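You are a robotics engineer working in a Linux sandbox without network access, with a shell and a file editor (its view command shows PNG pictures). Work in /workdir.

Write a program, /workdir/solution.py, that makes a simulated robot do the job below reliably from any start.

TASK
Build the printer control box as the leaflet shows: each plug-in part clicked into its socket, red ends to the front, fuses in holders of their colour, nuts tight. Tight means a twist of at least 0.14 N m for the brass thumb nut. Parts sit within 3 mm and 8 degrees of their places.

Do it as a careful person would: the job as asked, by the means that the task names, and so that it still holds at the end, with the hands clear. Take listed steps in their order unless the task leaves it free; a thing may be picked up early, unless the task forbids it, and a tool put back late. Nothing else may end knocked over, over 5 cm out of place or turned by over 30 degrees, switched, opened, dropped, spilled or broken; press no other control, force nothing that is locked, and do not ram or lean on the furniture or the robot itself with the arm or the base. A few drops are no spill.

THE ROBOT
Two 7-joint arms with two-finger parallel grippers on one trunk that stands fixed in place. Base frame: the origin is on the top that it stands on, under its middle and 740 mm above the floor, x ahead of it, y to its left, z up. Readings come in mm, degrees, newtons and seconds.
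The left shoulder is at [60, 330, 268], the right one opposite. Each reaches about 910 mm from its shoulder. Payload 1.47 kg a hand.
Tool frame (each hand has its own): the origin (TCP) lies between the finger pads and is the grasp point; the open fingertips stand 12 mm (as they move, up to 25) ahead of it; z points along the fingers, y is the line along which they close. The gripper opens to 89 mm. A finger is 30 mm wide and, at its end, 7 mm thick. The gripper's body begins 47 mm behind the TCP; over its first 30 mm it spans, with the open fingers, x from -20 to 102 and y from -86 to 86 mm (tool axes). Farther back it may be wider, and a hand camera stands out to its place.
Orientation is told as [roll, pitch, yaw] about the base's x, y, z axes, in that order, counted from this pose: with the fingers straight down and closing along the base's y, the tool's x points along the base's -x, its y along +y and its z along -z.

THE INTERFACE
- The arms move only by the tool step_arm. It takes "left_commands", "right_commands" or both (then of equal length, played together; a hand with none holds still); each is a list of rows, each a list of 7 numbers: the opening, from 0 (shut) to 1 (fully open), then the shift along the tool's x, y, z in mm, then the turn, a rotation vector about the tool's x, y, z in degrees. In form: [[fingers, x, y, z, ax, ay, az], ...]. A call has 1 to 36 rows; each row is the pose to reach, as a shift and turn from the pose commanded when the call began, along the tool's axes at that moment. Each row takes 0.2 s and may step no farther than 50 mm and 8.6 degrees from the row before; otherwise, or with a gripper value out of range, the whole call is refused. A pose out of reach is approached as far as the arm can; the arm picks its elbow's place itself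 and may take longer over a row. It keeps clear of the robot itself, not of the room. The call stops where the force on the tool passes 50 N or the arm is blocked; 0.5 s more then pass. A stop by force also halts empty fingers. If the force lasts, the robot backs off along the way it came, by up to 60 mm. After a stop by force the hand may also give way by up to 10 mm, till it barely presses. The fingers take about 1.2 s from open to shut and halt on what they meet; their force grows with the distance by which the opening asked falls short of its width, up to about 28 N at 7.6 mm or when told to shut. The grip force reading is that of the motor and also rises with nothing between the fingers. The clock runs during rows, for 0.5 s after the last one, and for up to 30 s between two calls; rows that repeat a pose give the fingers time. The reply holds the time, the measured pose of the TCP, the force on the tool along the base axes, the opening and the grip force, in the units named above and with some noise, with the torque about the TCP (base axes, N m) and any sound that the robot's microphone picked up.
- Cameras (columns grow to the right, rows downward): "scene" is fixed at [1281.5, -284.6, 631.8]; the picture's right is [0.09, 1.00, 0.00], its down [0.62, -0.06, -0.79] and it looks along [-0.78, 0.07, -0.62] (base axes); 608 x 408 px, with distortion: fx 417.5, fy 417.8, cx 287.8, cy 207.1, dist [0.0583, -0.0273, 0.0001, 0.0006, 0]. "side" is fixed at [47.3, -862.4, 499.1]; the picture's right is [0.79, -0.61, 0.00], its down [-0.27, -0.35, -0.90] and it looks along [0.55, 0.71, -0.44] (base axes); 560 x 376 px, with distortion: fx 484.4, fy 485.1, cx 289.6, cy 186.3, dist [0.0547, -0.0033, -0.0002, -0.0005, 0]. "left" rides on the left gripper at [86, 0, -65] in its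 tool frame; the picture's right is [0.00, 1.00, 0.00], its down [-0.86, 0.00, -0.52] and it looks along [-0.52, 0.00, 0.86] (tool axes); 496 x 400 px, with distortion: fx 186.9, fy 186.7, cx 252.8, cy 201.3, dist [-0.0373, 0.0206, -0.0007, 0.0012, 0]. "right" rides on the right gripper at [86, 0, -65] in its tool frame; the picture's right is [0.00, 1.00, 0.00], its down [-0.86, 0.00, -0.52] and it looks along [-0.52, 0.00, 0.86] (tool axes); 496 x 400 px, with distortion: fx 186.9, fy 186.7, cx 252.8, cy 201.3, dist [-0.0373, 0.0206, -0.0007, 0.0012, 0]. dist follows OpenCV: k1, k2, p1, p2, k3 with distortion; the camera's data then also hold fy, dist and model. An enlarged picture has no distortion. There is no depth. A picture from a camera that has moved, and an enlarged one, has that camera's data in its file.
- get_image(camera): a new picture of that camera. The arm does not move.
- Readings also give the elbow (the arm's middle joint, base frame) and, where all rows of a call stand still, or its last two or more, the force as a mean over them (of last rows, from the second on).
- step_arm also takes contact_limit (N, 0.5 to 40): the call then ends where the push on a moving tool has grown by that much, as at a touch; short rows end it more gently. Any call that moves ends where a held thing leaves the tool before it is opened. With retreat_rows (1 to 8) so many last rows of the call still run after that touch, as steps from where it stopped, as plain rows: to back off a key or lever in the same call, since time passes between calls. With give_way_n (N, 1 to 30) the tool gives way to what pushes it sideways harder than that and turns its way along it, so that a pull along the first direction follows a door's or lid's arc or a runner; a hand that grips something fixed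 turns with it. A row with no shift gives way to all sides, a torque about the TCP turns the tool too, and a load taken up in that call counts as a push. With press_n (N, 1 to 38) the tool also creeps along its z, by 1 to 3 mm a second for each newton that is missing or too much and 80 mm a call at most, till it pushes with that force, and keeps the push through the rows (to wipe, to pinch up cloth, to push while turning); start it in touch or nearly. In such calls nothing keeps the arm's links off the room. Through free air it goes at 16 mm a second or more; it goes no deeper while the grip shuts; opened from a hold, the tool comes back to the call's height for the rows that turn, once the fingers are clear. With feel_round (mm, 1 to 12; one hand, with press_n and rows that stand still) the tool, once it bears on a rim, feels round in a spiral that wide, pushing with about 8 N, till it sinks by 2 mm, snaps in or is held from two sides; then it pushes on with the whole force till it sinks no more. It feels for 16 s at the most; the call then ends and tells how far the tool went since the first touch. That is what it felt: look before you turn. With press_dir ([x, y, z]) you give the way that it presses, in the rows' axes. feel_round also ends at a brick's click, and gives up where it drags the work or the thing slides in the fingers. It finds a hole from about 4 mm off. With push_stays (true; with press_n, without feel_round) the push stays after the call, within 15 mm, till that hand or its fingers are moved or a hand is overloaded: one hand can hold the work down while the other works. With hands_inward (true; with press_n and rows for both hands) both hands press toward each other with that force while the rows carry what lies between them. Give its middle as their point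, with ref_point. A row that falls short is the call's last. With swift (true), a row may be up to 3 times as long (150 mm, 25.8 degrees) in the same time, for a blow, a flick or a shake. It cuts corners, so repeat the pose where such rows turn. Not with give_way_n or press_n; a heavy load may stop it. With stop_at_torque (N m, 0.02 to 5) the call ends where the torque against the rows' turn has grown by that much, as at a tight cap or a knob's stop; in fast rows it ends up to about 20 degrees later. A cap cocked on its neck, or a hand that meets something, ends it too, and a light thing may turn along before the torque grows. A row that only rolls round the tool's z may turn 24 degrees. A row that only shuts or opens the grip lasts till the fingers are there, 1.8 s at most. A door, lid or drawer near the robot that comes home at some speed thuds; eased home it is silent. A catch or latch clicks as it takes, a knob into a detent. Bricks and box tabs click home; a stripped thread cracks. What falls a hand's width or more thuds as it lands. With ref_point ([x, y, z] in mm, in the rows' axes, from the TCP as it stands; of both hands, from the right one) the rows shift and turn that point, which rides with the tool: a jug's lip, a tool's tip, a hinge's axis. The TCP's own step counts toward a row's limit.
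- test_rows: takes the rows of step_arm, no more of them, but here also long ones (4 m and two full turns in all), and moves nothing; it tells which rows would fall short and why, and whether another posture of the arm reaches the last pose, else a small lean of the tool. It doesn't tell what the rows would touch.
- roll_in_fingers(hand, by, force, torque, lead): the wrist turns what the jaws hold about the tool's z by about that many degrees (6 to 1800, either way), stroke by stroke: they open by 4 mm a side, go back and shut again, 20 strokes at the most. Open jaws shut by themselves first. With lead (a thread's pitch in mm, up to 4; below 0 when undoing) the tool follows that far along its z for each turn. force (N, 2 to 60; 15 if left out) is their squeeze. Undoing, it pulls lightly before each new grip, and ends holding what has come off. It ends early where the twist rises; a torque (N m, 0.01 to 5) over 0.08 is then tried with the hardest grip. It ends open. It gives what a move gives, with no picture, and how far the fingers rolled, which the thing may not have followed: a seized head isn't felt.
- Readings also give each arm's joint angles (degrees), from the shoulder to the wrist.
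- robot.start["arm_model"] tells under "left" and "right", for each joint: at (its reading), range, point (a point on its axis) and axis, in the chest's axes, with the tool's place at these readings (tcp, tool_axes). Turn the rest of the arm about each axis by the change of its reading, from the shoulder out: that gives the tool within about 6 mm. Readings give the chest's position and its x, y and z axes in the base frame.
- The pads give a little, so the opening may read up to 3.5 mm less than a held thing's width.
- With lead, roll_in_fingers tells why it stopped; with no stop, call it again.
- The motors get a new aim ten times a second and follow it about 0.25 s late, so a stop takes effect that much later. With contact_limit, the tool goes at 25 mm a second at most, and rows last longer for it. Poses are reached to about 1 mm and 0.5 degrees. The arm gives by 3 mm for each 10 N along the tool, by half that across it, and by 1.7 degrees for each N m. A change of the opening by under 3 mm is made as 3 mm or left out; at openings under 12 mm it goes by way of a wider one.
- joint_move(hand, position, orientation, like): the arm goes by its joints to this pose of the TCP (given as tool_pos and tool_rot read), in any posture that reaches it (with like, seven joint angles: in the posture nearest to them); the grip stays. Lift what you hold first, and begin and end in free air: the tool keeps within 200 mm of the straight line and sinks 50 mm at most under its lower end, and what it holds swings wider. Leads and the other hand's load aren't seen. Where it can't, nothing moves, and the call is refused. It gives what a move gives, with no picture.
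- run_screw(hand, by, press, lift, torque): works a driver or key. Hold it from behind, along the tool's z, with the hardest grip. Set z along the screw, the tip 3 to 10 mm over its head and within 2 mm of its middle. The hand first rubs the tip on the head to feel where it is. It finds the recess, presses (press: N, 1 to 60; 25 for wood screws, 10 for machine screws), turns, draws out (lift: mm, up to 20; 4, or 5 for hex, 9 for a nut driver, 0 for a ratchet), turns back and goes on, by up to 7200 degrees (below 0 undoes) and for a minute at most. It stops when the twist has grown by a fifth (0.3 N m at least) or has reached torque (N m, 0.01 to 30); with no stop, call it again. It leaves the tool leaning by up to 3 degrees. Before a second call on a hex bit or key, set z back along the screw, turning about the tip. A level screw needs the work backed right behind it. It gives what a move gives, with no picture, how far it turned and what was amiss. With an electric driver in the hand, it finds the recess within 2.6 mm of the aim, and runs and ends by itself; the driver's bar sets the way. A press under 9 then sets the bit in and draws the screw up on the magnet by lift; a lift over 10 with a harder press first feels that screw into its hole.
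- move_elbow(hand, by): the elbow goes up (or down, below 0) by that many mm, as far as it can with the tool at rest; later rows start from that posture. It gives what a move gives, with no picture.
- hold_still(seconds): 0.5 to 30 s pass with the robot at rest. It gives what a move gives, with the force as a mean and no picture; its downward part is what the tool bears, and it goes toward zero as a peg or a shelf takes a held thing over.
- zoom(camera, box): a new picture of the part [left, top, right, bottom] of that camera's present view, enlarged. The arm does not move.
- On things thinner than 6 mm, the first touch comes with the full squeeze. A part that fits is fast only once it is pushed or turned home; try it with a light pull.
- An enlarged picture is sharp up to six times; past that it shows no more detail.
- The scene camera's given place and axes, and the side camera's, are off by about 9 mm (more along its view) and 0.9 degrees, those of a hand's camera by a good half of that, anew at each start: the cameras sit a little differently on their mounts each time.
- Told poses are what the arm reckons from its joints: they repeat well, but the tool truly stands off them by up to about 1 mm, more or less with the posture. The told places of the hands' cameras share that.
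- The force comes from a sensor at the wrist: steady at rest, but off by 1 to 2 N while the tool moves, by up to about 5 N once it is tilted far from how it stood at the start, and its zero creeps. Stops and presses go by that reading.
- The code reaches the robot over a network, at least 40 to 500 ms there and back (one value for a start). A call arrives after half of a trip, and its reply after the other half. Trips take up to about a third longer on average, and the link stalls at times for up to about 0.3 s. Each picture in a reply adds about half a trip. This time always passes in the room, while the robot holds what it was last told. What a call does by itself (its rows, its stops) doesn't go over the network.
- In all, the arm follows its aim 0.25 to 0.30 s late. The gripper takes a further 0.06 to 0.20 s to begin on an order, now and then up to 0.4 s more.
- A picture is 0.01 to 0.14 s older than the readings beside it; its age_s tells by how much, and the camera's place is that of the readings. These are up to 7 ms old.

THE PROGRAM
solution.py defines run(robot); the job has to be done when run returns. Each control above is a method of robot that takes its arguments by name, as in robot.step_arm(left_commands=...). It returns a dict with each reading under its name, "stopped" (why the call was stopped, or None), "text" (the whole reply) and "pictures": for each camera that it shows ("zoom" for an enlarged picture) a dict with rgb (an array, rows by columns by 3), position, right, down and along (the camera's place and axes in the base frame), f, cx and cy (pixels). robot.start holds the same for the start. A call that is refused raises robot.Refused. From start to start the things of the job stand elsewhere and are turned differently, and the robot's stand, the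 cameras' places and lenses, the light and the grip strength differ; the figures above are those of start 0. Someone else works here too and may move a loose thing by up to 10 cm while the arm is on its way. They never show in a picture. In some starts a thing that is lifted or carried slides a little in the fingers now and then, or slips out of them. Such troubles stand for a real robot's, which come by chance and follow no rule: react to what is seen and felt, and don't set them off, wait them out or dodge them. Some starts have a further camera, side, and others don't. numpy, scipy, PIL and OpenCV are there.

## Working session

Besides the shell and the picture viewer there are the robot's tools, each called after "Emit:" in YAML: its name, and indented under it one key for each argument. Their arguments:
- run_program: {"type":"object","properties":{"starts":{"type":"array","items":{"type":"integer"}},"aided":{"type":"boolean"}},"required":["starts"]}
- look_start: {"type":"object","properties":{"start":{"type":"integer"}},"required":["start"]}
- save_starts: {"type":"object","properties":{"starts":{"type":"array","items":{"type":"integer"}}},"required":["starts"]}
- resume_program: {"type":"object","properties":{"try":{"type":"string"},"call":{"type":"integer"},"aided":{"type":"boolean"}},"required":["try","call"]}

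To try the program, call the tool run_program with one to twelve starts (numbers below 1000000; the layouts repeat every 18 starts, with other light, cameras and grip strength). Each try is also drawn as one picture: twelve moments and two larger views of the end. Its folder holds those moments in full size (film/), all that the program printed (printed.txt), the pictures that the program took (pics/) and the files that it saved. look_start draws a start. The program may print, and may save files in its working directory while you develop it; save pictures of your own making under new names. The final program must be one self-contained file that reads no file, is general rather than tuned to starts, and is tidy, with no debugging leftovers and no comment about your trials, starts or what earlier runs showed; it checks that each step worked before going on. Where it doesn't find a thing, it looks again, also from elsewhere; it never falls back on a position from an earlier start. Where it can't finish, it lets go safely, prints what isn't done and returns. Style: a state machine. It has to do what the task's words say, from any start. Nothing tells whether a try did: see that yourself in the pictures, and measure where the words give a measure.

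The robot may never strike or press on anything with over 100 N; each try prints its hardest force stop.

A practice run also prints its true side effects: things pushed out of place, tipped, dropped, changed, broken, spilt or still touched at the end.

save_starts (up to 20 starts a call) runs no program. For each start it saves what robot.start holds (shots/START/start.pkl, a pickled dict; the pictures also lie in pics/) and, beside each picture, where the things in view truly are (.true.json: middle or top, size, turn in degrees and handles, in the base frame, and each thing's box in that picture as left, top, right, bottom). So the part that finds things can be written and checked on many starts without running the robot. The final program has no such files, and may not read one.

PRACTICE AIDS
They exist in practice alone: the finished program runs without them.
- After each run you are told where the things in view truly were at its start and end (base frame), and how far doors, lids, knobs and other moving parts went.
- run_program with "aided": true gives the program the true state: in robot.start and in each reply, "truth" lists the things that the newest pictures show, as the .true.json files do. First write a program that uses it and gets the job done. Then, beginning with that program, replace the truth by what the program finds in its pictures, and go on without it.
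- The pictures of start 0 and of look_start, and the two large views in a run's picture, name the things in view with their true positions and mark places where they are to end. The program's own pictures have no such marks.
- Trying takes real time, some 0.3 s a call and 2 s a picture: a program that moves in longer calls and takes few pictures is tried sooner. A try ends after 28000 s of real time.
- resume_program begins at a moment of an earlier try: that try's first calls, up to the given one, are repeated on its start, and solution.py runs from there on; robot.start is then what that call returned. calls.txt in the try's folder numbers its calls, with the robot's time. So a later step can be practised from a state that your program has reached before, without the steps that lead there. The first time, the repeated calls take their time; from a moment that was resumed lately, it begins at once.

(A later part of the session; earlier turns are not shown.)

```bash
cd /workdir && cat src/g_boxes.py src/g_kinds.py src/p_job.py
```

```text
# ----------------------------------------------------------------------------
# Clearance between sets of oriented boxes
# ----------------------------------------------------------------------------
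@dataclass
class Boxes:
    centres: np.ndarray
    axes: np.ndarray
    halves: np.ndarray

    @staticmethod
    def around(solids):
        low, high = (np.array([f(solid.corners, axis=0) for solid in solids]) for f in (np.min, np.max))
        return Boxes((low + high) / 2, np.tile(np.eye(3), (len(low), 1, 1)), (high - low) / 2)

    @staticmethod
    def join(sets):
        return Boxes(*(np.concatenate([getattr(s, name) for s in sets]) for name in ("centres", "axes", "halves")))

    def at(self, T):
        return Boxes(apply(T, self.centres), T[:3, :3] @ self.axes, self.halves)

    def grown(self, by):
        return Boxes(self.centres, self.axes, self.halves + by)

    def only(self, chosen):
        return Boxes(self.centres[chosen], self.axes[chosen], self.halves[chosen])

    def hides(self, points, eye):
        """Whether a box lies between each point and the eye."""
        hidden = np.zeros(len(points), bool)
        if not len(points):
            return hidden
        middle = points.mean(0)
        reach = np.linalg.norm(points - middle, axis=1).max() + np.linalg.norm(eye - middle) / 20
        for k in np.nonzero(self.distances(np.linspace(middle, eye, 11)).min(0) < reach)[0]:
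            start, way = (eye - self.centres[k]) @ self.axes[k], (points - eye) @ self.axes[k] + 1e-9
            if np.any(np.abs(start) > self.halves[k]):
                a, b = (-self.halves[k] - start) / way, (self.halves[k] - start) / way
                hidden |= np.minimum(a, b).max(1, initial=0) < np.maximum(a, b).min(1, initial=1)
        return hidden

    def distances(self, points):
        """From each point to each box."""
        local = np.einsum("pbi,bij->pbj", points[:, None] - self.centres, self.axes)
        return np.linalg.norm(np.maximum(np.abs(local) - self.halves, 0), axis=2)

    def clearance(self, others, shifts=np.zeros((1, 3)), enough=25.0):
        """The gap to the other boxes, for each shift of these; below zero they overlap."""
        sweep = np.linalg.norm(self.halves, axis=1) + np.linalg.norm(shifts, axis=1).max() + enough
        i, j = np.nonzero(others.distances(self.centres) < sweep[:, None])
        A, B = self.axes[i].transpose(0, 2, 1), others.axes[j].transpose(0, 2, 1)
        skew = np.cross(A[:, :, None], B[:, None]).reshape(-1, 9, 3)
        length = np.linalg.norm(skew, axis=2, keepdims=True)
        lines = np.concatenate([A, B, np.where(length > 1e-3, skew / np.maximum(length, 1e-3), A[:, :1])], 1)
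        spans = (np.abs(lines @ self.axes[i]) @ self.halves[i, :, None] + np.abs(lines @ others.axes[j]) @ others.halves[j, :, None])
        apart = lines @ (self.centres[i] - others.centres[j])[:, :, None]
        near = (np.abs(apart) - spans).max((1, 2), initial=-np.inf) < np.linalg.norm(shifts, axis=1).max() + enough
        return (np.abs(apart[near] + lines[near] @ shifts.T) - spans[near]).max(1).min(0, initial=enough)


# ----------------------------------------------------------------------------
# The hand's and the arm's bulk
# ----------------------------------------------------------------------------
FULL_OPENING = 89.0
PAD_HALF_WIDTH = 15.0
CAMERA_MOUNT = pose([86, 0, -65], np.array([[0, 1, 0], [-0.856, 0, -0.517], [-0.517, 0, 0.856]]).T)


def fingertip(opening):
    """How far the fingertips stand ahead of the TCP; they swing on 55 mm links."""
    return np.sqrt(55**2 - ((opening - 18) / 2) ** 2) - 29.8


@lru_cache(256)
def hand_boxes(opening, shut_to=None, spare=0.0):
    """The hand in its own frame, with the room that the fingers sweep while they shut, and room to spare behind them."""
    shut_to = opening if shut_to is None else shut_to
    tip, inner, outer = max(fingertip(opening), fingertip(shut_to)), shut_to / 2, opening / 2
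    solids = [block("", 46, 110, (-77, -44)), block("", 82, 136, (-150, -74)), block("", (20, 104), 60, (-130, -52)),
              block("", (60, 120), 60, (-115, -72)), block("", 96, 96, (-295, -150))]
    for sign in SIGNS:
        for width, thick, zs in ((2 * PAD_HALF_WIDTH, 7.2, (tip - 3, tip)), (32, 8.2, (tip - 17, tip - 3)), (32, 11, (tip - 42, tip - 17)),
                                 (20, 18, (tip - 42, tip - 27)), (34, 35, (tip - 62, tip - 42)), (34, 43, (-95, tip - 58))):
            solids.append(block("", width, sorted((sign * inner, sign * (outer + thick))), zs))
    boxes = Boxes.around(solids)
    return boxes.grown(spare * ramp(tip - boxes.centres[:, 2:], 35, 85))


def link_boxes(points):
    """The elbow, the forearm and the wrist, from the arm's joint points."""
    sets = []
    for a, b, radius in ((points[2], points[3], 70), (points[3], points[4], 52), (points[4], points[4] + (points[6] - points[4]) / 3, 50)):
        bar = Boxes.around([block("", 2 * radius, 2 * radius, (-radius, np.linalg.norm(b - a) + radius))])
        sets.append(bar.at(pose(a, swing(EZ, b - a))))
    return Boxes.join(sets)


# ----------------------------------------------------------------------------
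# Kinds of parts
# ----------------------------------------------------------------------------
@dataclass(eq=False)
class Handle:
    """A block of a part that the fingers can shut on, along one of the part's axes."""

    axis: int
    low: np.ndarray
    high: np.ndarray
    cost: float

    @property
    def width(self):
        return (self.high - self.low)[self.axis]


def handles(axes, xs, ys, zs, cost=0.0):
    corners = block("", xs, ys, zs).corners
    return [Handle("xyz".index(axis), corners.min(0), corners.max(0), cost) for axis in axes]


class Kind:
    """A kind of part: its shape, the colour that marks it out, its handles and the ways it can lie."""

    def __init__(self, name, count, solids, mark, grips, symmetry=1, tumbles=True, bulk=None, reversible=False, sides="xy"):
        self.name, self.count, self.mark, self.handles, self.tumbles = name, count, mark, grips, tumbles
        self.shape = Shape(solids, 1.0 if tumbles else 2.5)
        self.boxes = Boxes.around(bulk or solids)
        self.symmetries = np.array([turn(EZ, 360 * k / symmetry) for k in range(symmetry)])
        self.spins = self.symmetries[:max(symmetry // 2, 1)]
        self.tops = [EZ, -EZ][:1 + reversible]
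        if reversible:
            self.symmetries = np.vstack([self.symmetries, self.symmetries @ turn(EX, 180)])
        self.sides = [sign * np.eye(3)["xy".index(axis)] for axis in sides * tumbles for sign in SIGNS]  # on which it lies steadily
        ups = [up for up in itertools.product((0, 1, -1), repeat=3) if any(up)]
        self.rests = [swing(up, EZ) for up in (ups if tumbles else itertools.product((0, 1, -1), (0, 1, -1), (10,)))]

    def turned(self, T, axes):
        """The pose T, turned about the part's middle by a turn given in the part's frame."""
        return T @ pose(self.shape.middle - axes @ self.shape.middle, axes)

    @cached_property
    def aspects(self):
        return Aspects(self.shape, 48 if self.tumbles else 128)


KINDS = {kind.name: kind for kind in (
    Kind("mainboard", 1, mainboard_solids(), "green", handles("y", 36, (-9, 3), (2, 21.6)), tumbles=False),
    Kind("lid", 1, lid_solids(), "grey", handles("xy", 46.8, 46.8, (33, 43)), 2, tumbles=False,
         bulk=[block("", 180, 110, (30, 33)), block("", 173, 110, (0, 30)), block("", 46.8, 46.8, (33, 43))]),
    Kind("guard", 1, guard_solids(), "yellow", handles("x", 47, 47, (0, 9)), 4, bulk=[block("", 47, 47, (0, 9))]),
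    Kind("fan", 1, fan_solids(), "black", handles("x", 40, 40, (0, 20)) + handles("z", 40, 40, (0, 20), 3), 4),
    Kind("nut", 2, nut_solids(), "brass", handles("x", 21.6, 8, (0, 12)) + handles("z", 15, 15, (0, 12), 3), 24,
         bulk=[block("", 21.6, 21.6, (0, 12))], reversible=True, sides=""),
    Kind("driver", 5, driver_solids(), "blue", handles("xy", 13, 12.9, (9, 21.7)) + handles("xy", 15, (-10.9, 10.3), (7, 8.6), 1)
         + handles("z", 13, 12.9, (0, 21.7), 1), sides="x"),
    Kind("relay", 1, relay_solids(), "blue", handles("xy", 19, 15, (7, 22)) + handles("z", 16, 12, (0, 22), 1), 2),
    Kind("terminal", 3, terminal_solids(), "green", handles("xy", 15, 12, (7, 21)) + handles("z", 13, 9, (0, 21), 1)),
    *(Kind(f"{colour} fuse", 1, fuse_solids(colour), colour, handles("xy", 5.5, 19, (7, 20)) + handles("z", 3.6, 14.5, (0, 20), 2), 2)
      for colour in ("red", "yellow")),
    Kind("wifi", 1, wifi_solids(), "purple", handles("xy", (-4.5, 11.5), 13, (8.6, 17.5)) + handles("xy", 24.8, 15.9, (7, 8.6), 2)
         + handles("z", (-4.5, 9), 11, (0, 17.5), 1), sides="y"),
    Kind("grommet", 2, grommet_solids(), "black", handles("xy", 12, 23.6, (0, 21.7)) + handles("z", 12, 23.6, (0, 21.7), 1), 2,
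         bulk=[block("", 12, 23.6, (0, 21.7))]))}
BOX = Kind("box", 1, box_walls(), "orange", [], tumbles=False)
HOLDERS = Kind("fuse holders", 1, fuse_holders(), "black", [])


@dataclass(eq=False)
class Thing:
    """One part, where it was last seen."""

    kind: Kind
    pose: np.ndarray
    score: float = 1.0

    @property
    def middle(self):
        return apply(self.pose, self.kind.shape.middle)

    @property
    def boxes(self):
        return self.kind.boxes.at(self.pose)

    @property
    def corners(self):
        return apply(self.pose, self.kind.shape.hull)


# ----------------------------------------------------------------------------
# The job, as a state machine: each state does one step and returns the next
# ----------------------------------------------------------------------------
SURVEYS = ((250, 0), (175, 25), (215, -30), (160, -10))  # heights and spins of the hand
PATIENCE = 12  # setbacks that one place may have


class Job:
    def __init__(self, robot):
        self.robot = robot
        self.arms = [Arm(robot, side) for side in ("left", "right")]
        self.arm = self.bench = self.eyes = self.hands = None
        self.place = self.thing = self.move = None
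        self.setbacks = Counter()  # by place and by part
        self.moves = Counter()  # by place
        self.attempt = None  # the tool's pose for which the hand is making, to take a part or to set it down
        self.surveys = itertools.cycle(SURVEYS)
        self.area = SEARCH_AREA  # where to search next
        self.bearings = []  # from which parts have been looked at
        self.doubted = None  # where the hand's camera last missed a part from above

    def run(self):
        state = self.find_box
        while state:
            try:
                state = state()
            except Setback as setback:
                print(f"{self.place.name if self.place else 'setting up'}: {setback}")
                self.setbacks.update({self.place, self.thing})
                state = partial(self.recover, setback) if self.setbacks[self.place] < PATIENCE else self.finish

    def find_box(self):
        """Finds the box, gives the work to the arm in front of it and calibrates that hand's camera on it."""
        pictures, tries = self.robot.start["pictures"], self.setbacks[None]
        if tries:
            pictures = {name: self.robot.get_image(camera=name)["pictures"][name] for name in pictures}
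        kit = guess_kit([View(picture) for picture in pictures.values()])
        shoulders = [arm.kinematics.shoulder for arm in self.arms]
        self.arm, idle = sorted(self.arms, key=lambda arm: apply(inverse(kit), arm.kinematics.shoulder)[1])
        idle.fold_away()
        kit, correction, score = calibrate(Eyes(self.arm, Bench(kit, shoulders)).box_views(25 * (tries % 3)), kit)
        if score < 0.35:
            raise Setback("the box does not show clearly")
        self.arm.correction, self.bench = correction, Bench(kit, shoulders)
        self.eyes, self.hands = Eyes(self.arm, self.bench), Hands(self.arm, self.bench)
        return self.search

    def search(self):
        """Looks over the table for the parts that are unaccounted for, each time from elsewhere."""
        views = self.eyes.survey_views(self.area, *next(self.surveys))
        self.area = SEARCH_AREA
        self.bench.ground = self.bench.ground or Ground(self.bench.kit, views)
        self.bench.discover(views)
        if not self.place and len(self.bench.things) < sum(kind.count for kind in KINDS.values()) and self.setbacks[None] < 2:
            raise Setback("not all parts are in view")
        return self.choose

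    def choose(self):
        """Takes up a place of the leaflet's next step, and a part for it."""
        self.place, self.thing = next((place for place in self.bench.places if not place.part), None), None
        if not self.place:
            return self.finish
        due = [place for place in self.bench.places if not place.part and place.step == self.place.step]
        ranks = {(place, thing): (min(distance(thing.pose, place.pose), 25), self.setbacks[thing] // 2, tilt_of(thing.pose) > 30, -thing.score)
                 for place in due for thing in self.bench.loose() if thing.kind is place.kind}
        if not ranks:
            raise Lost("no such part is in view")
        self.place, self.thing = min(ranks, key=ranks.get)
        return self.inspect

    def inspect(self):
        """Looks closely at how the part lies."""
        thing, views = self.thing, []
        for leeway in (10, 20):
            views += self.eyes.close_views(thing, self.bearings)
            self.bench.screen(views, [thing])
            floors = self.bench.floors(thing.kind, thing.middle, leeway)
            found, thing.score = search_pose(thing.kind, views, self.bench.ground, thing.middle, leeway, floors)
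            if thing.score > FOUND + 0.2:
                break
        if thing.score < FOUND:
            self.bench.mistaken.append(thing)
            raise Lost("the part is not where it was seen")
        thing.pose = found
        return self.plan

    def plan(self):
        """Works out the part's next move; a neighbour that is in the way is moved first."""
        thing = self.thing
        self.moves[self.place] += 1
        if self.moves[self.place] > 4 + 2 * self.setbacks[self.place]:
            raise Setback("the part has been moved often and is not fitted yet")
        self.move = next_move(self.arm.kinematics, self.bench, thing, self.place)
        if self.move:
            return self.reach
        gaps = {other: other.boxes.clearance(thing.boxes, enough=60.0)[0] for other in self.bench.loose() if other is not thing}
        neighbours = [other for other in gaps if gaps[other] < 60 and self.setbacks[other] < self.setbacks[thing]]
        if not neighbours:
            raise Setback("no grasp reaches the part")
        self.thing = min(neighbours, key=gaps.get)
        self.setbacks.update({self.place, self.thing})
        return self.inspect

    def reach(self):
        """Brings the open fingers over the part and makes sure that it is still there."""
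        thing, move, tool = self.thing, self.move, self.move.start @ self.move.grasp
        self.attempt, as_gripped = tool, inverse(thing.pose) @ move.start
        self.arm.set_opening(move.opening)
        self.arm.travel(shifted(tool, HOVER * way_out(tool)), self.bench.obstacles(), move.postures[0])
        confirmed = self.doubted is not None and np.linalg.norm(self.doubted - thing.middle) < 3
        if not self.hands.refind(thing) and not confirmed:
            self.doubted = thing.middle
            raise Setback("the part is not seen under the hand")
        thing.pose = thing.pose @ as_gripped
        return self.grip

    def grip(self):
        self.hands.grip(self.thing, self.move)
        self.attempt, self.arm.clicked = None, False
        if self.move.place is self.place and self.place.has(self.thing, self.place.joint.inside):
            return self.seat
        self.hands.lift()
        return self.insert if self.move.place else self.set_down

    def set_down(self):
        self.attempt = self.move.target @ self.move.grasp
        self.hands.carry(self.move, 25)
        if self.arm.approach(self.move.target @ self.hands.grasp, EZ, (3, -6), 2.5) > 12:
            raise Setback("the part met something above the board")
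        self.attempt = None
        self.hands.let_go()
        self.hands.rise()
        return self.inspect if self.thing.kind is self.place.kind else self.choose

    def put_back(self):
        self.hands.rise(20)
        self.move = Planner(self.arm.kinematics, self.bench, self.thing).put_back(self.move, self.arm.joints)
        return self.set_down()

    def insert(self):
        place = self.move.place
        self.hands.carry(self.move, place.joint.mouth + 12)
        for _ in range(3):
            if self.hands.insert(place):
                return self.seat
            self.arm.shift(14 * EZ, stride=3)
            self.hands.study_hold()
        raise Setback("the part does not find its way in")

    def seat(self):
        """Presses the held part onto its seat, or screws it down, and lets go."""
        place = self.move.place
        self.hands.push(place.joint.forces[1:2])
        if place.joint.fit == "thread":
            self.hands.tighten(place.seat_for(self.thing))
        self.hands.let_go()
        self.hands.rise()
        if place is not self.place:
            return self.inspect
        return self.push_home if place.joint.forces and not self.arm.clicked else self.verify

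    def push_home(self):
        self.hands.push_home(self.thing.kind, self.place.seat_for(self.thing), self.place.joint.forces[2:])
        return self.verify

    def verify(self):
        """A part counts as fitted once it is seen on its seat, or was heard to click in there."""
        thing, place = self.thing, self.place
        clicked = place.joint.fit == "snap" and self.arm.clicked
        self.arm.set_opening(max(self.arm.opening, 44))
        thing.pose = seat = place.seat_for(thing)
        seen = self.hands.refind(thing, (0.7, 0.7, 3), (3, 3, 3)) and place.has(thing, 1.8)
        if not clicked and not seen:
            raise Setback("the part is not seen on its seat")
        if not clicked and place.joint.fit == "snap" and self.setbacks[place] < 2:
            raise Setback("the part did not click")
        place.part, thing.pose = thing, seat
        return self.choose

    def recover(self, setback):
        """Puts down what the hand holds, or searches for what has gone astray."""
        if not self.hands:
            return self.find_box
        if self.attempt is not None:
            self.bench.mishaps.append(self.attempt)
            self.attempt = None
        if self.hands.held and self.hands.holds():
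            return self.put_back
        trail = [self.thing.middle] if self.thing and isinstance(setback, Lost) else []
        if self.hands.held:
            trail = [self.move.start[:3, 3], self.arm.tool[:3, 3]]
            self.hands.let_go()
        if self.arm.bulk().at(self.arm.tool).clearance(self.bench.obstacles())[0] < 12:
            self.hands.rise()
        if trail:
            self.bench.things.remove(self.thing)
            self.thing, trail = None, apply(self.bench.to_kit, trail)[:, :2]
            self.area = np.clip([trail.min(0) - 135, trail.max(0) + 135], *SEARCH_AREA)
        return self.choose if self.thing else self.search

    def finish(self):
        """Lets go, takes the hand clear and tells what is not done."""
        if self.hands:
            with suppress(Setback):
                if self.hands.held and self.hands.holds():
                    self.put_back()
            with suppress(Setback):
                if self.hands.held:
                    self.arm.shift(-200 * EZ, stride=4, contact_limit=3)
                    self.hands.let_go()
                self.hands.rise()
                self.arm.line(self.arm.raised(self.arm.aim, self.bench.kit[2, 3] + 220))
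        undone = [place.name for place in (self.bench.places if self.bench else leaflet_places(None)) if not place.part]
        print(f"Not done: {', '.join(undone)}." if undone else "The control box is built.")


def run(robot):
    Job(robot).run()
```

```bash
cd /workdir && cat src/j_arm.py src/o_hands.py
```

```text
# ----------------------------------------------------------------------------
# Moving one arm
# ----------------------------------------------------------------------------
OUTWARD_BEND = 0.49  # how far the loaded arm gives outward for each millimetre that it gives upward


class Arm:
    """One arm with its hand and camera; poses are those of the TCP in the base frame."""

    def __init__(self, robot, side):
        self.robot, self.side = robot, side
        self.kinematics = Kinematics(robot.start, side)
        self.readings = dict(robot.start)
        self.lens = {name: value for name, value in robot.start["pictures"][side].items() if name != "rgb"}
        self.picture_size = np.array(robot.start["pictures"][side]["rgb"].shape[1::-1])
        self.mount = inverse(self.tool) @ told_pose(self.lens)
        self.aim = self.tool
        self.opening = FULL_OPENING
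        self.correction = np.eye(4)  # from the camera's told pose to its true one
        self.load = None  # boxes of what the hand holds, in the tool's frame
        self.idle_force = np.zeros(3)  # what the wrist read when it last touched nothing
        self.stopped = None
        self.clicked = False

    def reading(self, name):
        return np.array(self.readings[f"{self.side}_{name}"], float)

    @property
    def tool(self):
        return pose(self.reading("tool_pos"), Rotation.from_euler("xyz", self.reading("tool_rot"), degrees=True).as_matrix() @ DOWN)

    @property
    def joints(self):
        return self.reading("joint angles")

    @property
    def width(self):
        return float(self.reading("grip_width"))

    @property
    def force(self):
        return self.reading("contact_force")

    def outward(self, T):
        return (T[:3, 3] - self.kinematics.shoulder) * (1, 1, 0)

    def call(self, control, **arguments):
        try:
            reply = getattr(self.robot, control)(**arguments)
        except self.robot.Refused as refusal:
            raise Setback(f"{control} was refused: {refusal}") from refusal
        self.readings.update(reply)
        self.stopped = reply.get("stopped")
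        self.clicked |= bool(re.search("heard:.*(snap|click)", reply["text"]))
        return reply

    def play(self, poses, **options):
        """Runs the poses as rows; whether they ran to their end."""
        for first in range(0, len(poses), 36):
            batch, back = poses[first:first + 36], inverse(self.aim)
            steps = [back @ T for T in batch]
            rows = [[float(v) for v in (self.opening / FULL_OPENING, *s[:3, 3], *turn_vector(s[:3, :3]))] for s in steps]
            self.call("step_arm", **{f"{self.side}_commands": rows}, **options)
            astray = distance(self.tool, batch[-1]) > 12 or angle_between(self.tool, batch[-1]) > 4
            self.aim = self.tool if self.stopped or astray or "press_n" in options else batch[-1]
            if self.stopped or astray:
                return False
        return True

    def line(self, *goals, stride=40.0, rest=0, **options):
        """Goes straight through the goals; whether it got there."""
        poses = [self.aim]
        for goal in goals:
            start = poses[-1]
            count = int(max(distance(start, goal) / stride, angle_between(start, goal) / 8.0)) + 1
            poses += [between(start, goal, (k + 1) / count) for k in range(count)]
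        return self.play(poses[1:] + poses[-1:] * rest, **options)

    def shift(self, offset, **options):
        return self.line(shifted(self.aim, offset), **options)

    def approach(self, goal, way, heights, touch=3.5):
        """Closes in on a goal, leg by leg, taking out what the joints' friction leaves; how far short of it the tool ends."""
        self.idle_force, bias = self.force, np.zeros(3)
        for height in heights:
            wanted = shifted(goal, height * way)
            if not self.line(shifted(wanted, bias), stride=np.clip(distance(wanted, self.aim) / 6, 1, 4), contact_limit=touch):
                break
            bias += 0.6 * (wanted[:3, 3] - self.tool[:3, 3])
        return (self.tool[:3, 3] - goal[:3, 3]) @ way

    def press(self, force, path=()):
        """Pushes down gently, either sliding along a level path or giving way to all sides."""
        options = {"press_n": float(max(force + self.idle_force[2], 1)), "press_dir": (-self.aim[2, :3]).tolist()}
        if len(path):
            self.play([pose((x, y, self.aim[2, 3]), self.aim[:3, :3]) for x, y, _ in path], **options)
        else:
            self.play([self.aim] * 6, give_way_n=1.5, **options)

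    def bear(self, force):
        """Bears straight down on what the tool rests on; the aim moves aslant, since the arm bends outward under a load."""
        way = unit(-EZ - OUTWARD_BEND * unit(self.outward(self.aim)))
        relieved = shifted(self.aim, 0.3 * (self.force - self.idle_force) * (1, 1, 0))
        push = np.clip(-(force * EZ + self.idle_force) @ way, 1, 38)
        self.play([relieved] * 6, press_n=float(push), press_dir=(way @ self.aim[:3, :3]).tolist())

    def set_opening(self, opening):
        opening = float(np.clip(opening, 0, FULL_OPENING))
        if abs(opening - self.opening) > 0.5:
            self.opening = opening
            self.play([self.aim])

    def swing_to(self, goal, joints, halvings=3):
        """Turns the joints evenly into a posture, in pieces along which the tool keeps near a straight line."""
        postures = np.linspace(self.joints, joints, 9)
        tools = self.kinematics.chain(postures)[2]
        bulge = tools[:, :3, 3] - np.linspace(tools[0, :3, 3], tools[-1, :3, 3], 9)
        if not halvings or (np.abs(bulge).max() < 100 and bulge[:, 2].min() > -35):
            rotation = Rotation.from_matrix(goal[:3, :3] @ DOWN).as_euler("xyz", degrees=True)
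            try:
                self.call("joint_move", hand=self.side, position=goal[:3, 3].tolist(), orientation=rotation.tolist(), like=joints.tolist())
            except Setback:
                if not halvings:
                    if not self.line(goal, stride=20):
                        raise
                    return
            else:
                self.aim = self.tool if self.stopped or distance(self.tool, goal) > 4 else goal
                if self.aim is not goal:
                    raise Setback(f"the arm did not get there: {self.stopped}")
                return
        self.swing_to(tools[4], postures[4], halvings - 1)
        self.swing_to(goal, joints, halvings - 1)

    def fold_away(self):
        """Raises the forearm, which leaves the upper arm where it stands."""
        postures = self.joints + np.arange(0, 100, 5.0)[:, None] * np.array([0, 0, 0, -1, 0, 1, 0])
        postures = np.clip(postures, self.kinematics.limits[:, 0] + 8, self.kinematics.limits[:, 1] - [8, 8, 8, 8, 8, 50, 8])
        postures[:, :3] = self.joints[:3]
        points, _, tools = self.kinematics.chain(postures)
        best = np.argmax(np.minimum(points[:, 4, 2] - points[:, 3, 2], 300))
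        self.swing_to(tools[best], postures[best])

    def bulk(self):
        hand = hand_boxes(self.width)
        return hand if self.load is None else Boxes.join([hand, self.load])

    def raised(self, T, level):
        """T lifted to a level, and drawn toward the middle of the arm's reach."""
        outward = self.outward(T)
        drift = np.interp(np.linalg.norm(outward), (200, 300, 620, 800), (0.5, 0, 0, -0.6))
        return shifted(T, max(level - T[2, 3], 0) * (EZ + drift * unit(outward)))

    def sweep_is_clear(self, start, end, obstacles, margin):
        count = int(np.abs(end - start) @ [1, 1, 0.7, 0.7, 0.4, 0.4, 0.2] / 3) + 2
        points, _, tools = self.kinematics.chain(np.linspace(start, end, count))
        bulk = self.bulk()
        return all(bulk.at(tools[k]).clearance(obstacles, enough=margin + 1)[0] > margin for k in range(-1, count - 1)) and all(
            link_boxes(points[k]).clearance(obstacles, enough=1.0)[0] > -25 for k in range(2, count - 1, 3))

    def route(self, start, start_joints, goal, joints, obstacles, margin):
        """The lowest pair of poses over start and goal between which the arm swings freely."""
        low, high = sorted((start[2, 3], goal[2, 3]))
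        for level in [low + rise for rise in (0, 30, 70) if low + rise < high] + [high + rise for rise in (0, 25, 50, 90, 150)]:
            ends = [self.raised(T, level) for T in (start, goal)]
            postures, reached = self.kinematics.solve(ends, np.array([start_joints, joints]), margin=1.0)
            if reached.all() and np.abs(postures[1] - joints)[::2].max() < 35 and self.sweep_is_clear(*postures, obstacles, margin):
                return (*ends, postures[1], goal)
        return None

    def travel(self, goal, obstacles, like):
        """Rises as far as needed, swings over into a posture like the given one and comes down on the goal."""
        postures, reached = self.kinematics.solve([goal, goal], [like, self.kinematics.elbow_up(goal[None])[0]], 20, 4.0)
        if not reached.any():
            raise Setback("the pose is out of reach")
        joints = postures[np.argmax(reached)]
        halfway = np.array([0, 0, 0, 115, 0, 65, 0]) + (self.joints + joints) / 2 * [1, 0, 0, 0, 0, 0, 1]
        via = self.kinematics.chain(halfway)[2][0]
        stops = [(self.aim, self.joints), (via, halfway), (goal, joints)]
        for margin, path in ((10, stops[::2]), (10, stops), (2, stops[::2]), (2, stops), (-8, stops)):
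            legs = [self.route(*a, *b, obstacles, margin) for a, b in zip(path, path[1:])]
            if all(legs):
                break
        else:
            raise Setback("there is no clear way")
        for over_start, over_end, posture, end in legs:
            if distance(over_start, self.aim) > 1 and not self.line(over_start):
                raise Setback(f"the arm could not rise: {self.stopped}")
            self.swing_to(over_end, posture)
            if distance(over_end, end) > 1 and not self.line(end):
                raise Setback(f"the arm could not come down: {self.stopped}")

    def look(self, points, border=4.0):
        """An enlarged picture of the hand's camera that takes in the points."""
        lens, size = self.lens, self.picture_size
        local = apply(inverse(self.tool @ self.mount @ self.correction), points)
        depth = np.maximum(local[:, 2:], 20)
        flat = np.clip(local[:, :2] / depth, -1.4, 1.4)
        squared = np.minimum(np.sum(flat**2, 1, keepdims=True), 2.0)
        k1, k2 = lens.get("dist", (0, 0))[:2]
        pixels = (lens["cx"], lens["cy"]) + lens["f"] * flat * (1 + k1 * squared + k2 * squared**2)
        low, high = (pixels - lens["f"] * border / depth).min(0), (pixels + lens["f"] * border / depth).max(0)
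        half = size / 2 * np.clip(np.max((high - low) / size), 1 / 6, 1)
        middle = np.clip((low + high) / 2, half, size - half)
        box = [int(round(v)) for v in (*(middle - half), *(middle + half))]
        picture = self.call("zoom", camera=self.side, box=box)["pictures"]["zoom"]
        return View(picture, self.correction, told_pose(picture) @ inverse(self.mount), self.width)


# ----------------------------------------------------------------------------
# Handling: taking a part, setting it down, fitting it and pushing it home
# ----------------------------------------------------------------------------
WORLD = np.eye(4)
WIGGLE = np.array([min(k / 12, 1, (22 - k) / 3) * turn(EZ, 45 * k) @ EX for k in range(1, 23)])  # a spiral out and back in
SLIDES = lattice((0,), (0,), (-1.5, -3, -5, -8))
TILTS = (0, -8, 8, -18, 18)
THREAD_LEAD = 0.8
NUT_TORQUE = 0.22  # N m; tight is 0.14


class Hands:
    def __init__(self, arm, bench):
        self.arm, self.bench = arm, bench
        self.held = None  # the part between the fingers
        self.grasp = None  # the tool in its frame
        self.width = 0.0

    def rise(self, by=HOVER):
        self.arm.shift(by * way_out(self.arm.aim), stride=10)

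    def refind(self, thing, shifts=(3, 3, 0.3), turns=(1, 1, 3)):
        """Moves a part to where one more picture shows it; whether it does."""
        view = self.arm.look(thing.corners, 10)
        self.bench.screen([view], [thing])
        found, edges = fit_edges(thing.kind.shape, thing.pose, [view], (8,) + REACHES, doubts(thing.pose, WORLD, shifts, turns), thing.pose)
        thing.score = edges + 0.5 * Clues(view, self.bench.ground, thing.kind, thing.middle, 0).colour_score(found)
        if edges < 0.22 or thing.score < FOUND - 0.1:
            return False
        thing.pose = found
        return True

    def refind_host(self, place):
        host = place.carrier
        view = self.arm.look(host.corners, 4)
        others = [thing.boxes.grown(0.5) for thing in self.bench.things if thing is not host]
        view.screens = Boxes.join([view.hand.grown(1), *others] + [self.bench.box.boxes] * (host is not self.bench.box))
        prior = doubts(host.pose, WORLD, (2, 2, 0.4), (0.1, 0.1, 1))
        starts = [shifted(host.pose, 1.2 * way) for way in (0 * EX, EX, -EX, EY, -EY)]
        found, host.score = best_fit(fit_edges(host.kind.shape, T, [view], REACHES, prior, host.pose) for T in starts)
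        if host.score > 0.3:
            host.pose = found

    def grip(self, thing, move):
        arm, tool = self.arm, thing.pose @ move.grasp
        out = way_out(tool)
        top = np.max((thing.corners - apply(tool, fingertip(move.opening) * EZ)) @ out) + PAD_HALF_WIDTH * abs(tool[2, 0])
        short = arm.approach(tool, out, (np.clip(top + 2, 7, HOVER - 4), 3, 0))
        if short > 3:
            raise Setback(f"the fingers met something {short:.0f} mm above their grasp")
        if arm.stopped:
            arm.shift(0.7 * out)
        arm.set_opening(0)
        self.held, self.width = thing, move.width
        self.grasp = move.grasp @ pose(apply(inverse(tool), arm.tool[:3, 3]) * (1, 0, 1))
        if not (self.holds_squarely() if move.place else self.holds()):
            self.let_go()
            raise Setback("the fingers did not shut on the part as planned")

    def holds(self):
        return self.arm.width > 2

    def holds_squarely(self):
        return -3.5 < self.arm.width - self.width < 1.8

    def study_hold(self):
        """Measures how the part sits in the fingers; it may have slid down or tilted."""
        arm, thing = self.arm, self.held
        thing.pose = arm.tool @ inverse(self.grasp)
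        if not self.holds():
            raise Lost("the part has slipped out of the fingers")
        view = arm.look(thing.corners, 7)
        expected, pads = view.tool @ inverse(self.grasp), view.tool @ pose((0, 0, fingertip(arm.width) - 4))

        def fit(T, sag, handicap):
            found, score = fit_edges(thing.kind.shape, T, [view], (8, 6) + REACHES, doubts(T, view.tool, (2, 2, sag), (0.3, 8, 0.3)), T)
            return found, score - handicap

        fits = [fit(shifted(pads @ pose(axes=turn(EY, tilt)) @ inverse(pads) @ expected, slide), 3, 0.08) for slide in SLIDES for tilt in TILTS]
        thing.pose, thing.score = best_fit(fits + [fit(expected, 0.3, 0)])
        if thing.score > 0.2:
            self.grasp = inverse(thing.pose) @ view.tool
        arm.load = thing.kind.boxes.at(inverse(self.grasp))

    def lift(self):
        self.arm.shift(6 * way_out(self.arm.aim), stride=3)
        self.rise()
        self.study_hold()

    def carry(self, move, height):
        self.arm.travel(shifted(move.target @ self.grasp, height * EZ), self.bench.obstacles([self.held]), move.postures[1])
        self.study_hold()

    def let_go(self):
        """Opens the fingers as far as there is room, up to 5 mm a side."""
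        arm, others = self.arm, self.bench.standing([self.held])
        self.held.pose = arm.tool @ inverse(self.grasp)
        gaps = [gap for gap in (5, 4, 3) if hand_boxes(arm.width + 2 * gap).at(arm.tool).clearance(others)[0] > 1]
        self.held = arm.load = None
        if not arm.opening:
            arm.set_opening(opening_for(arm.width, max(gaps, default=RELEASE_GAP)))

    def insert(self, place):
        """Lowers the held part into a place; where it meets the rim, it is wiggled until it sinks in."""
        arm, joint = self.arm, place.joint
        if not self.holds_squarely() or self.held.score < 0.2:
            raise Setback("the part does not sit squarely in the fingers")
        self.refind_host(place)
        goal = place.seat_for(self.held) @ self.grasp
        rim = arm.approach(goal, EZ, (joint.mouth + 6, joint.mouth + 2, joint.mouth - 3, -4))

        def is_over(height):
            return self.holds() and not arm.clicked and arm.tool[2, 3] - goal[2, 3] > height

        for k, (force, radius) in enumerate(((3, 1.6), (4, 2.6))):
            if is_over(max(joint.inside, rim - 1.5)):
                arm.press(force, goal[:3, 3] + radius * WIGGLE)
            if is_over(joint.inside):
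                self.push(joint.forces[k:k + 1])
        if not self.holds():
            raise Lost("the part has slipped out of the fingers")
        return not is_over(joint.inside)

    def push(self, forces):
        """Pushes down harder and harder until a click is heard, and eases off."""
        self.arm.press(6)
        for force in forces:
            if not self.arm.clicked:
                self.arm.bear(force)
        self.arm.bear(1)

    def push_home(self, kind, seat, forces):
        """Pushes with shut fingers on the top of a part that stands over its seat."""
        arm, handle = self.arm, kind.handles[0]
        top = apply(seat, (*(handle.low + handle.high)[:2] / 2, handle.high[2]))
        tool = pose(top + fingertip(0) * EZ, swing(arm.aim[:3, 2], -EZ) @ arm.aim[:3, :3])
        arm.set_opening(0)
        if not -2.5 < arm.approach(tool, EZ, (13, 6, -3.5)) < 7:
            raise Setback("the fingertips did not meet the part's top where it should be")
        self.push(forces)
        self.rise()

    def tighten(self, seat):
        """Rolls the nut down its stud until the twist says that it is tight."""
        arm, lowest = self.arm, (seat @ self.grasp)[2, 3]
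        for _ in range(8):
            arm.call("roll_in_fingers", hand=arm.side, by=900, force=20, torque=NUT_TORQUE, lead=THREAD_LEAD)
            arm.aim, arm.opening, height = arm.tool, arm.width, arm.tool[2, 3] - lowest
            if not self.holds():
                raise Lost("the nut has come off its stud")
            if "rose to the torque asked for" in (arm.stopped or ""):
                return
            if height < -1:
                arm.shift(-height * EZ)
        raise Setback("the nut does not get tight")
```

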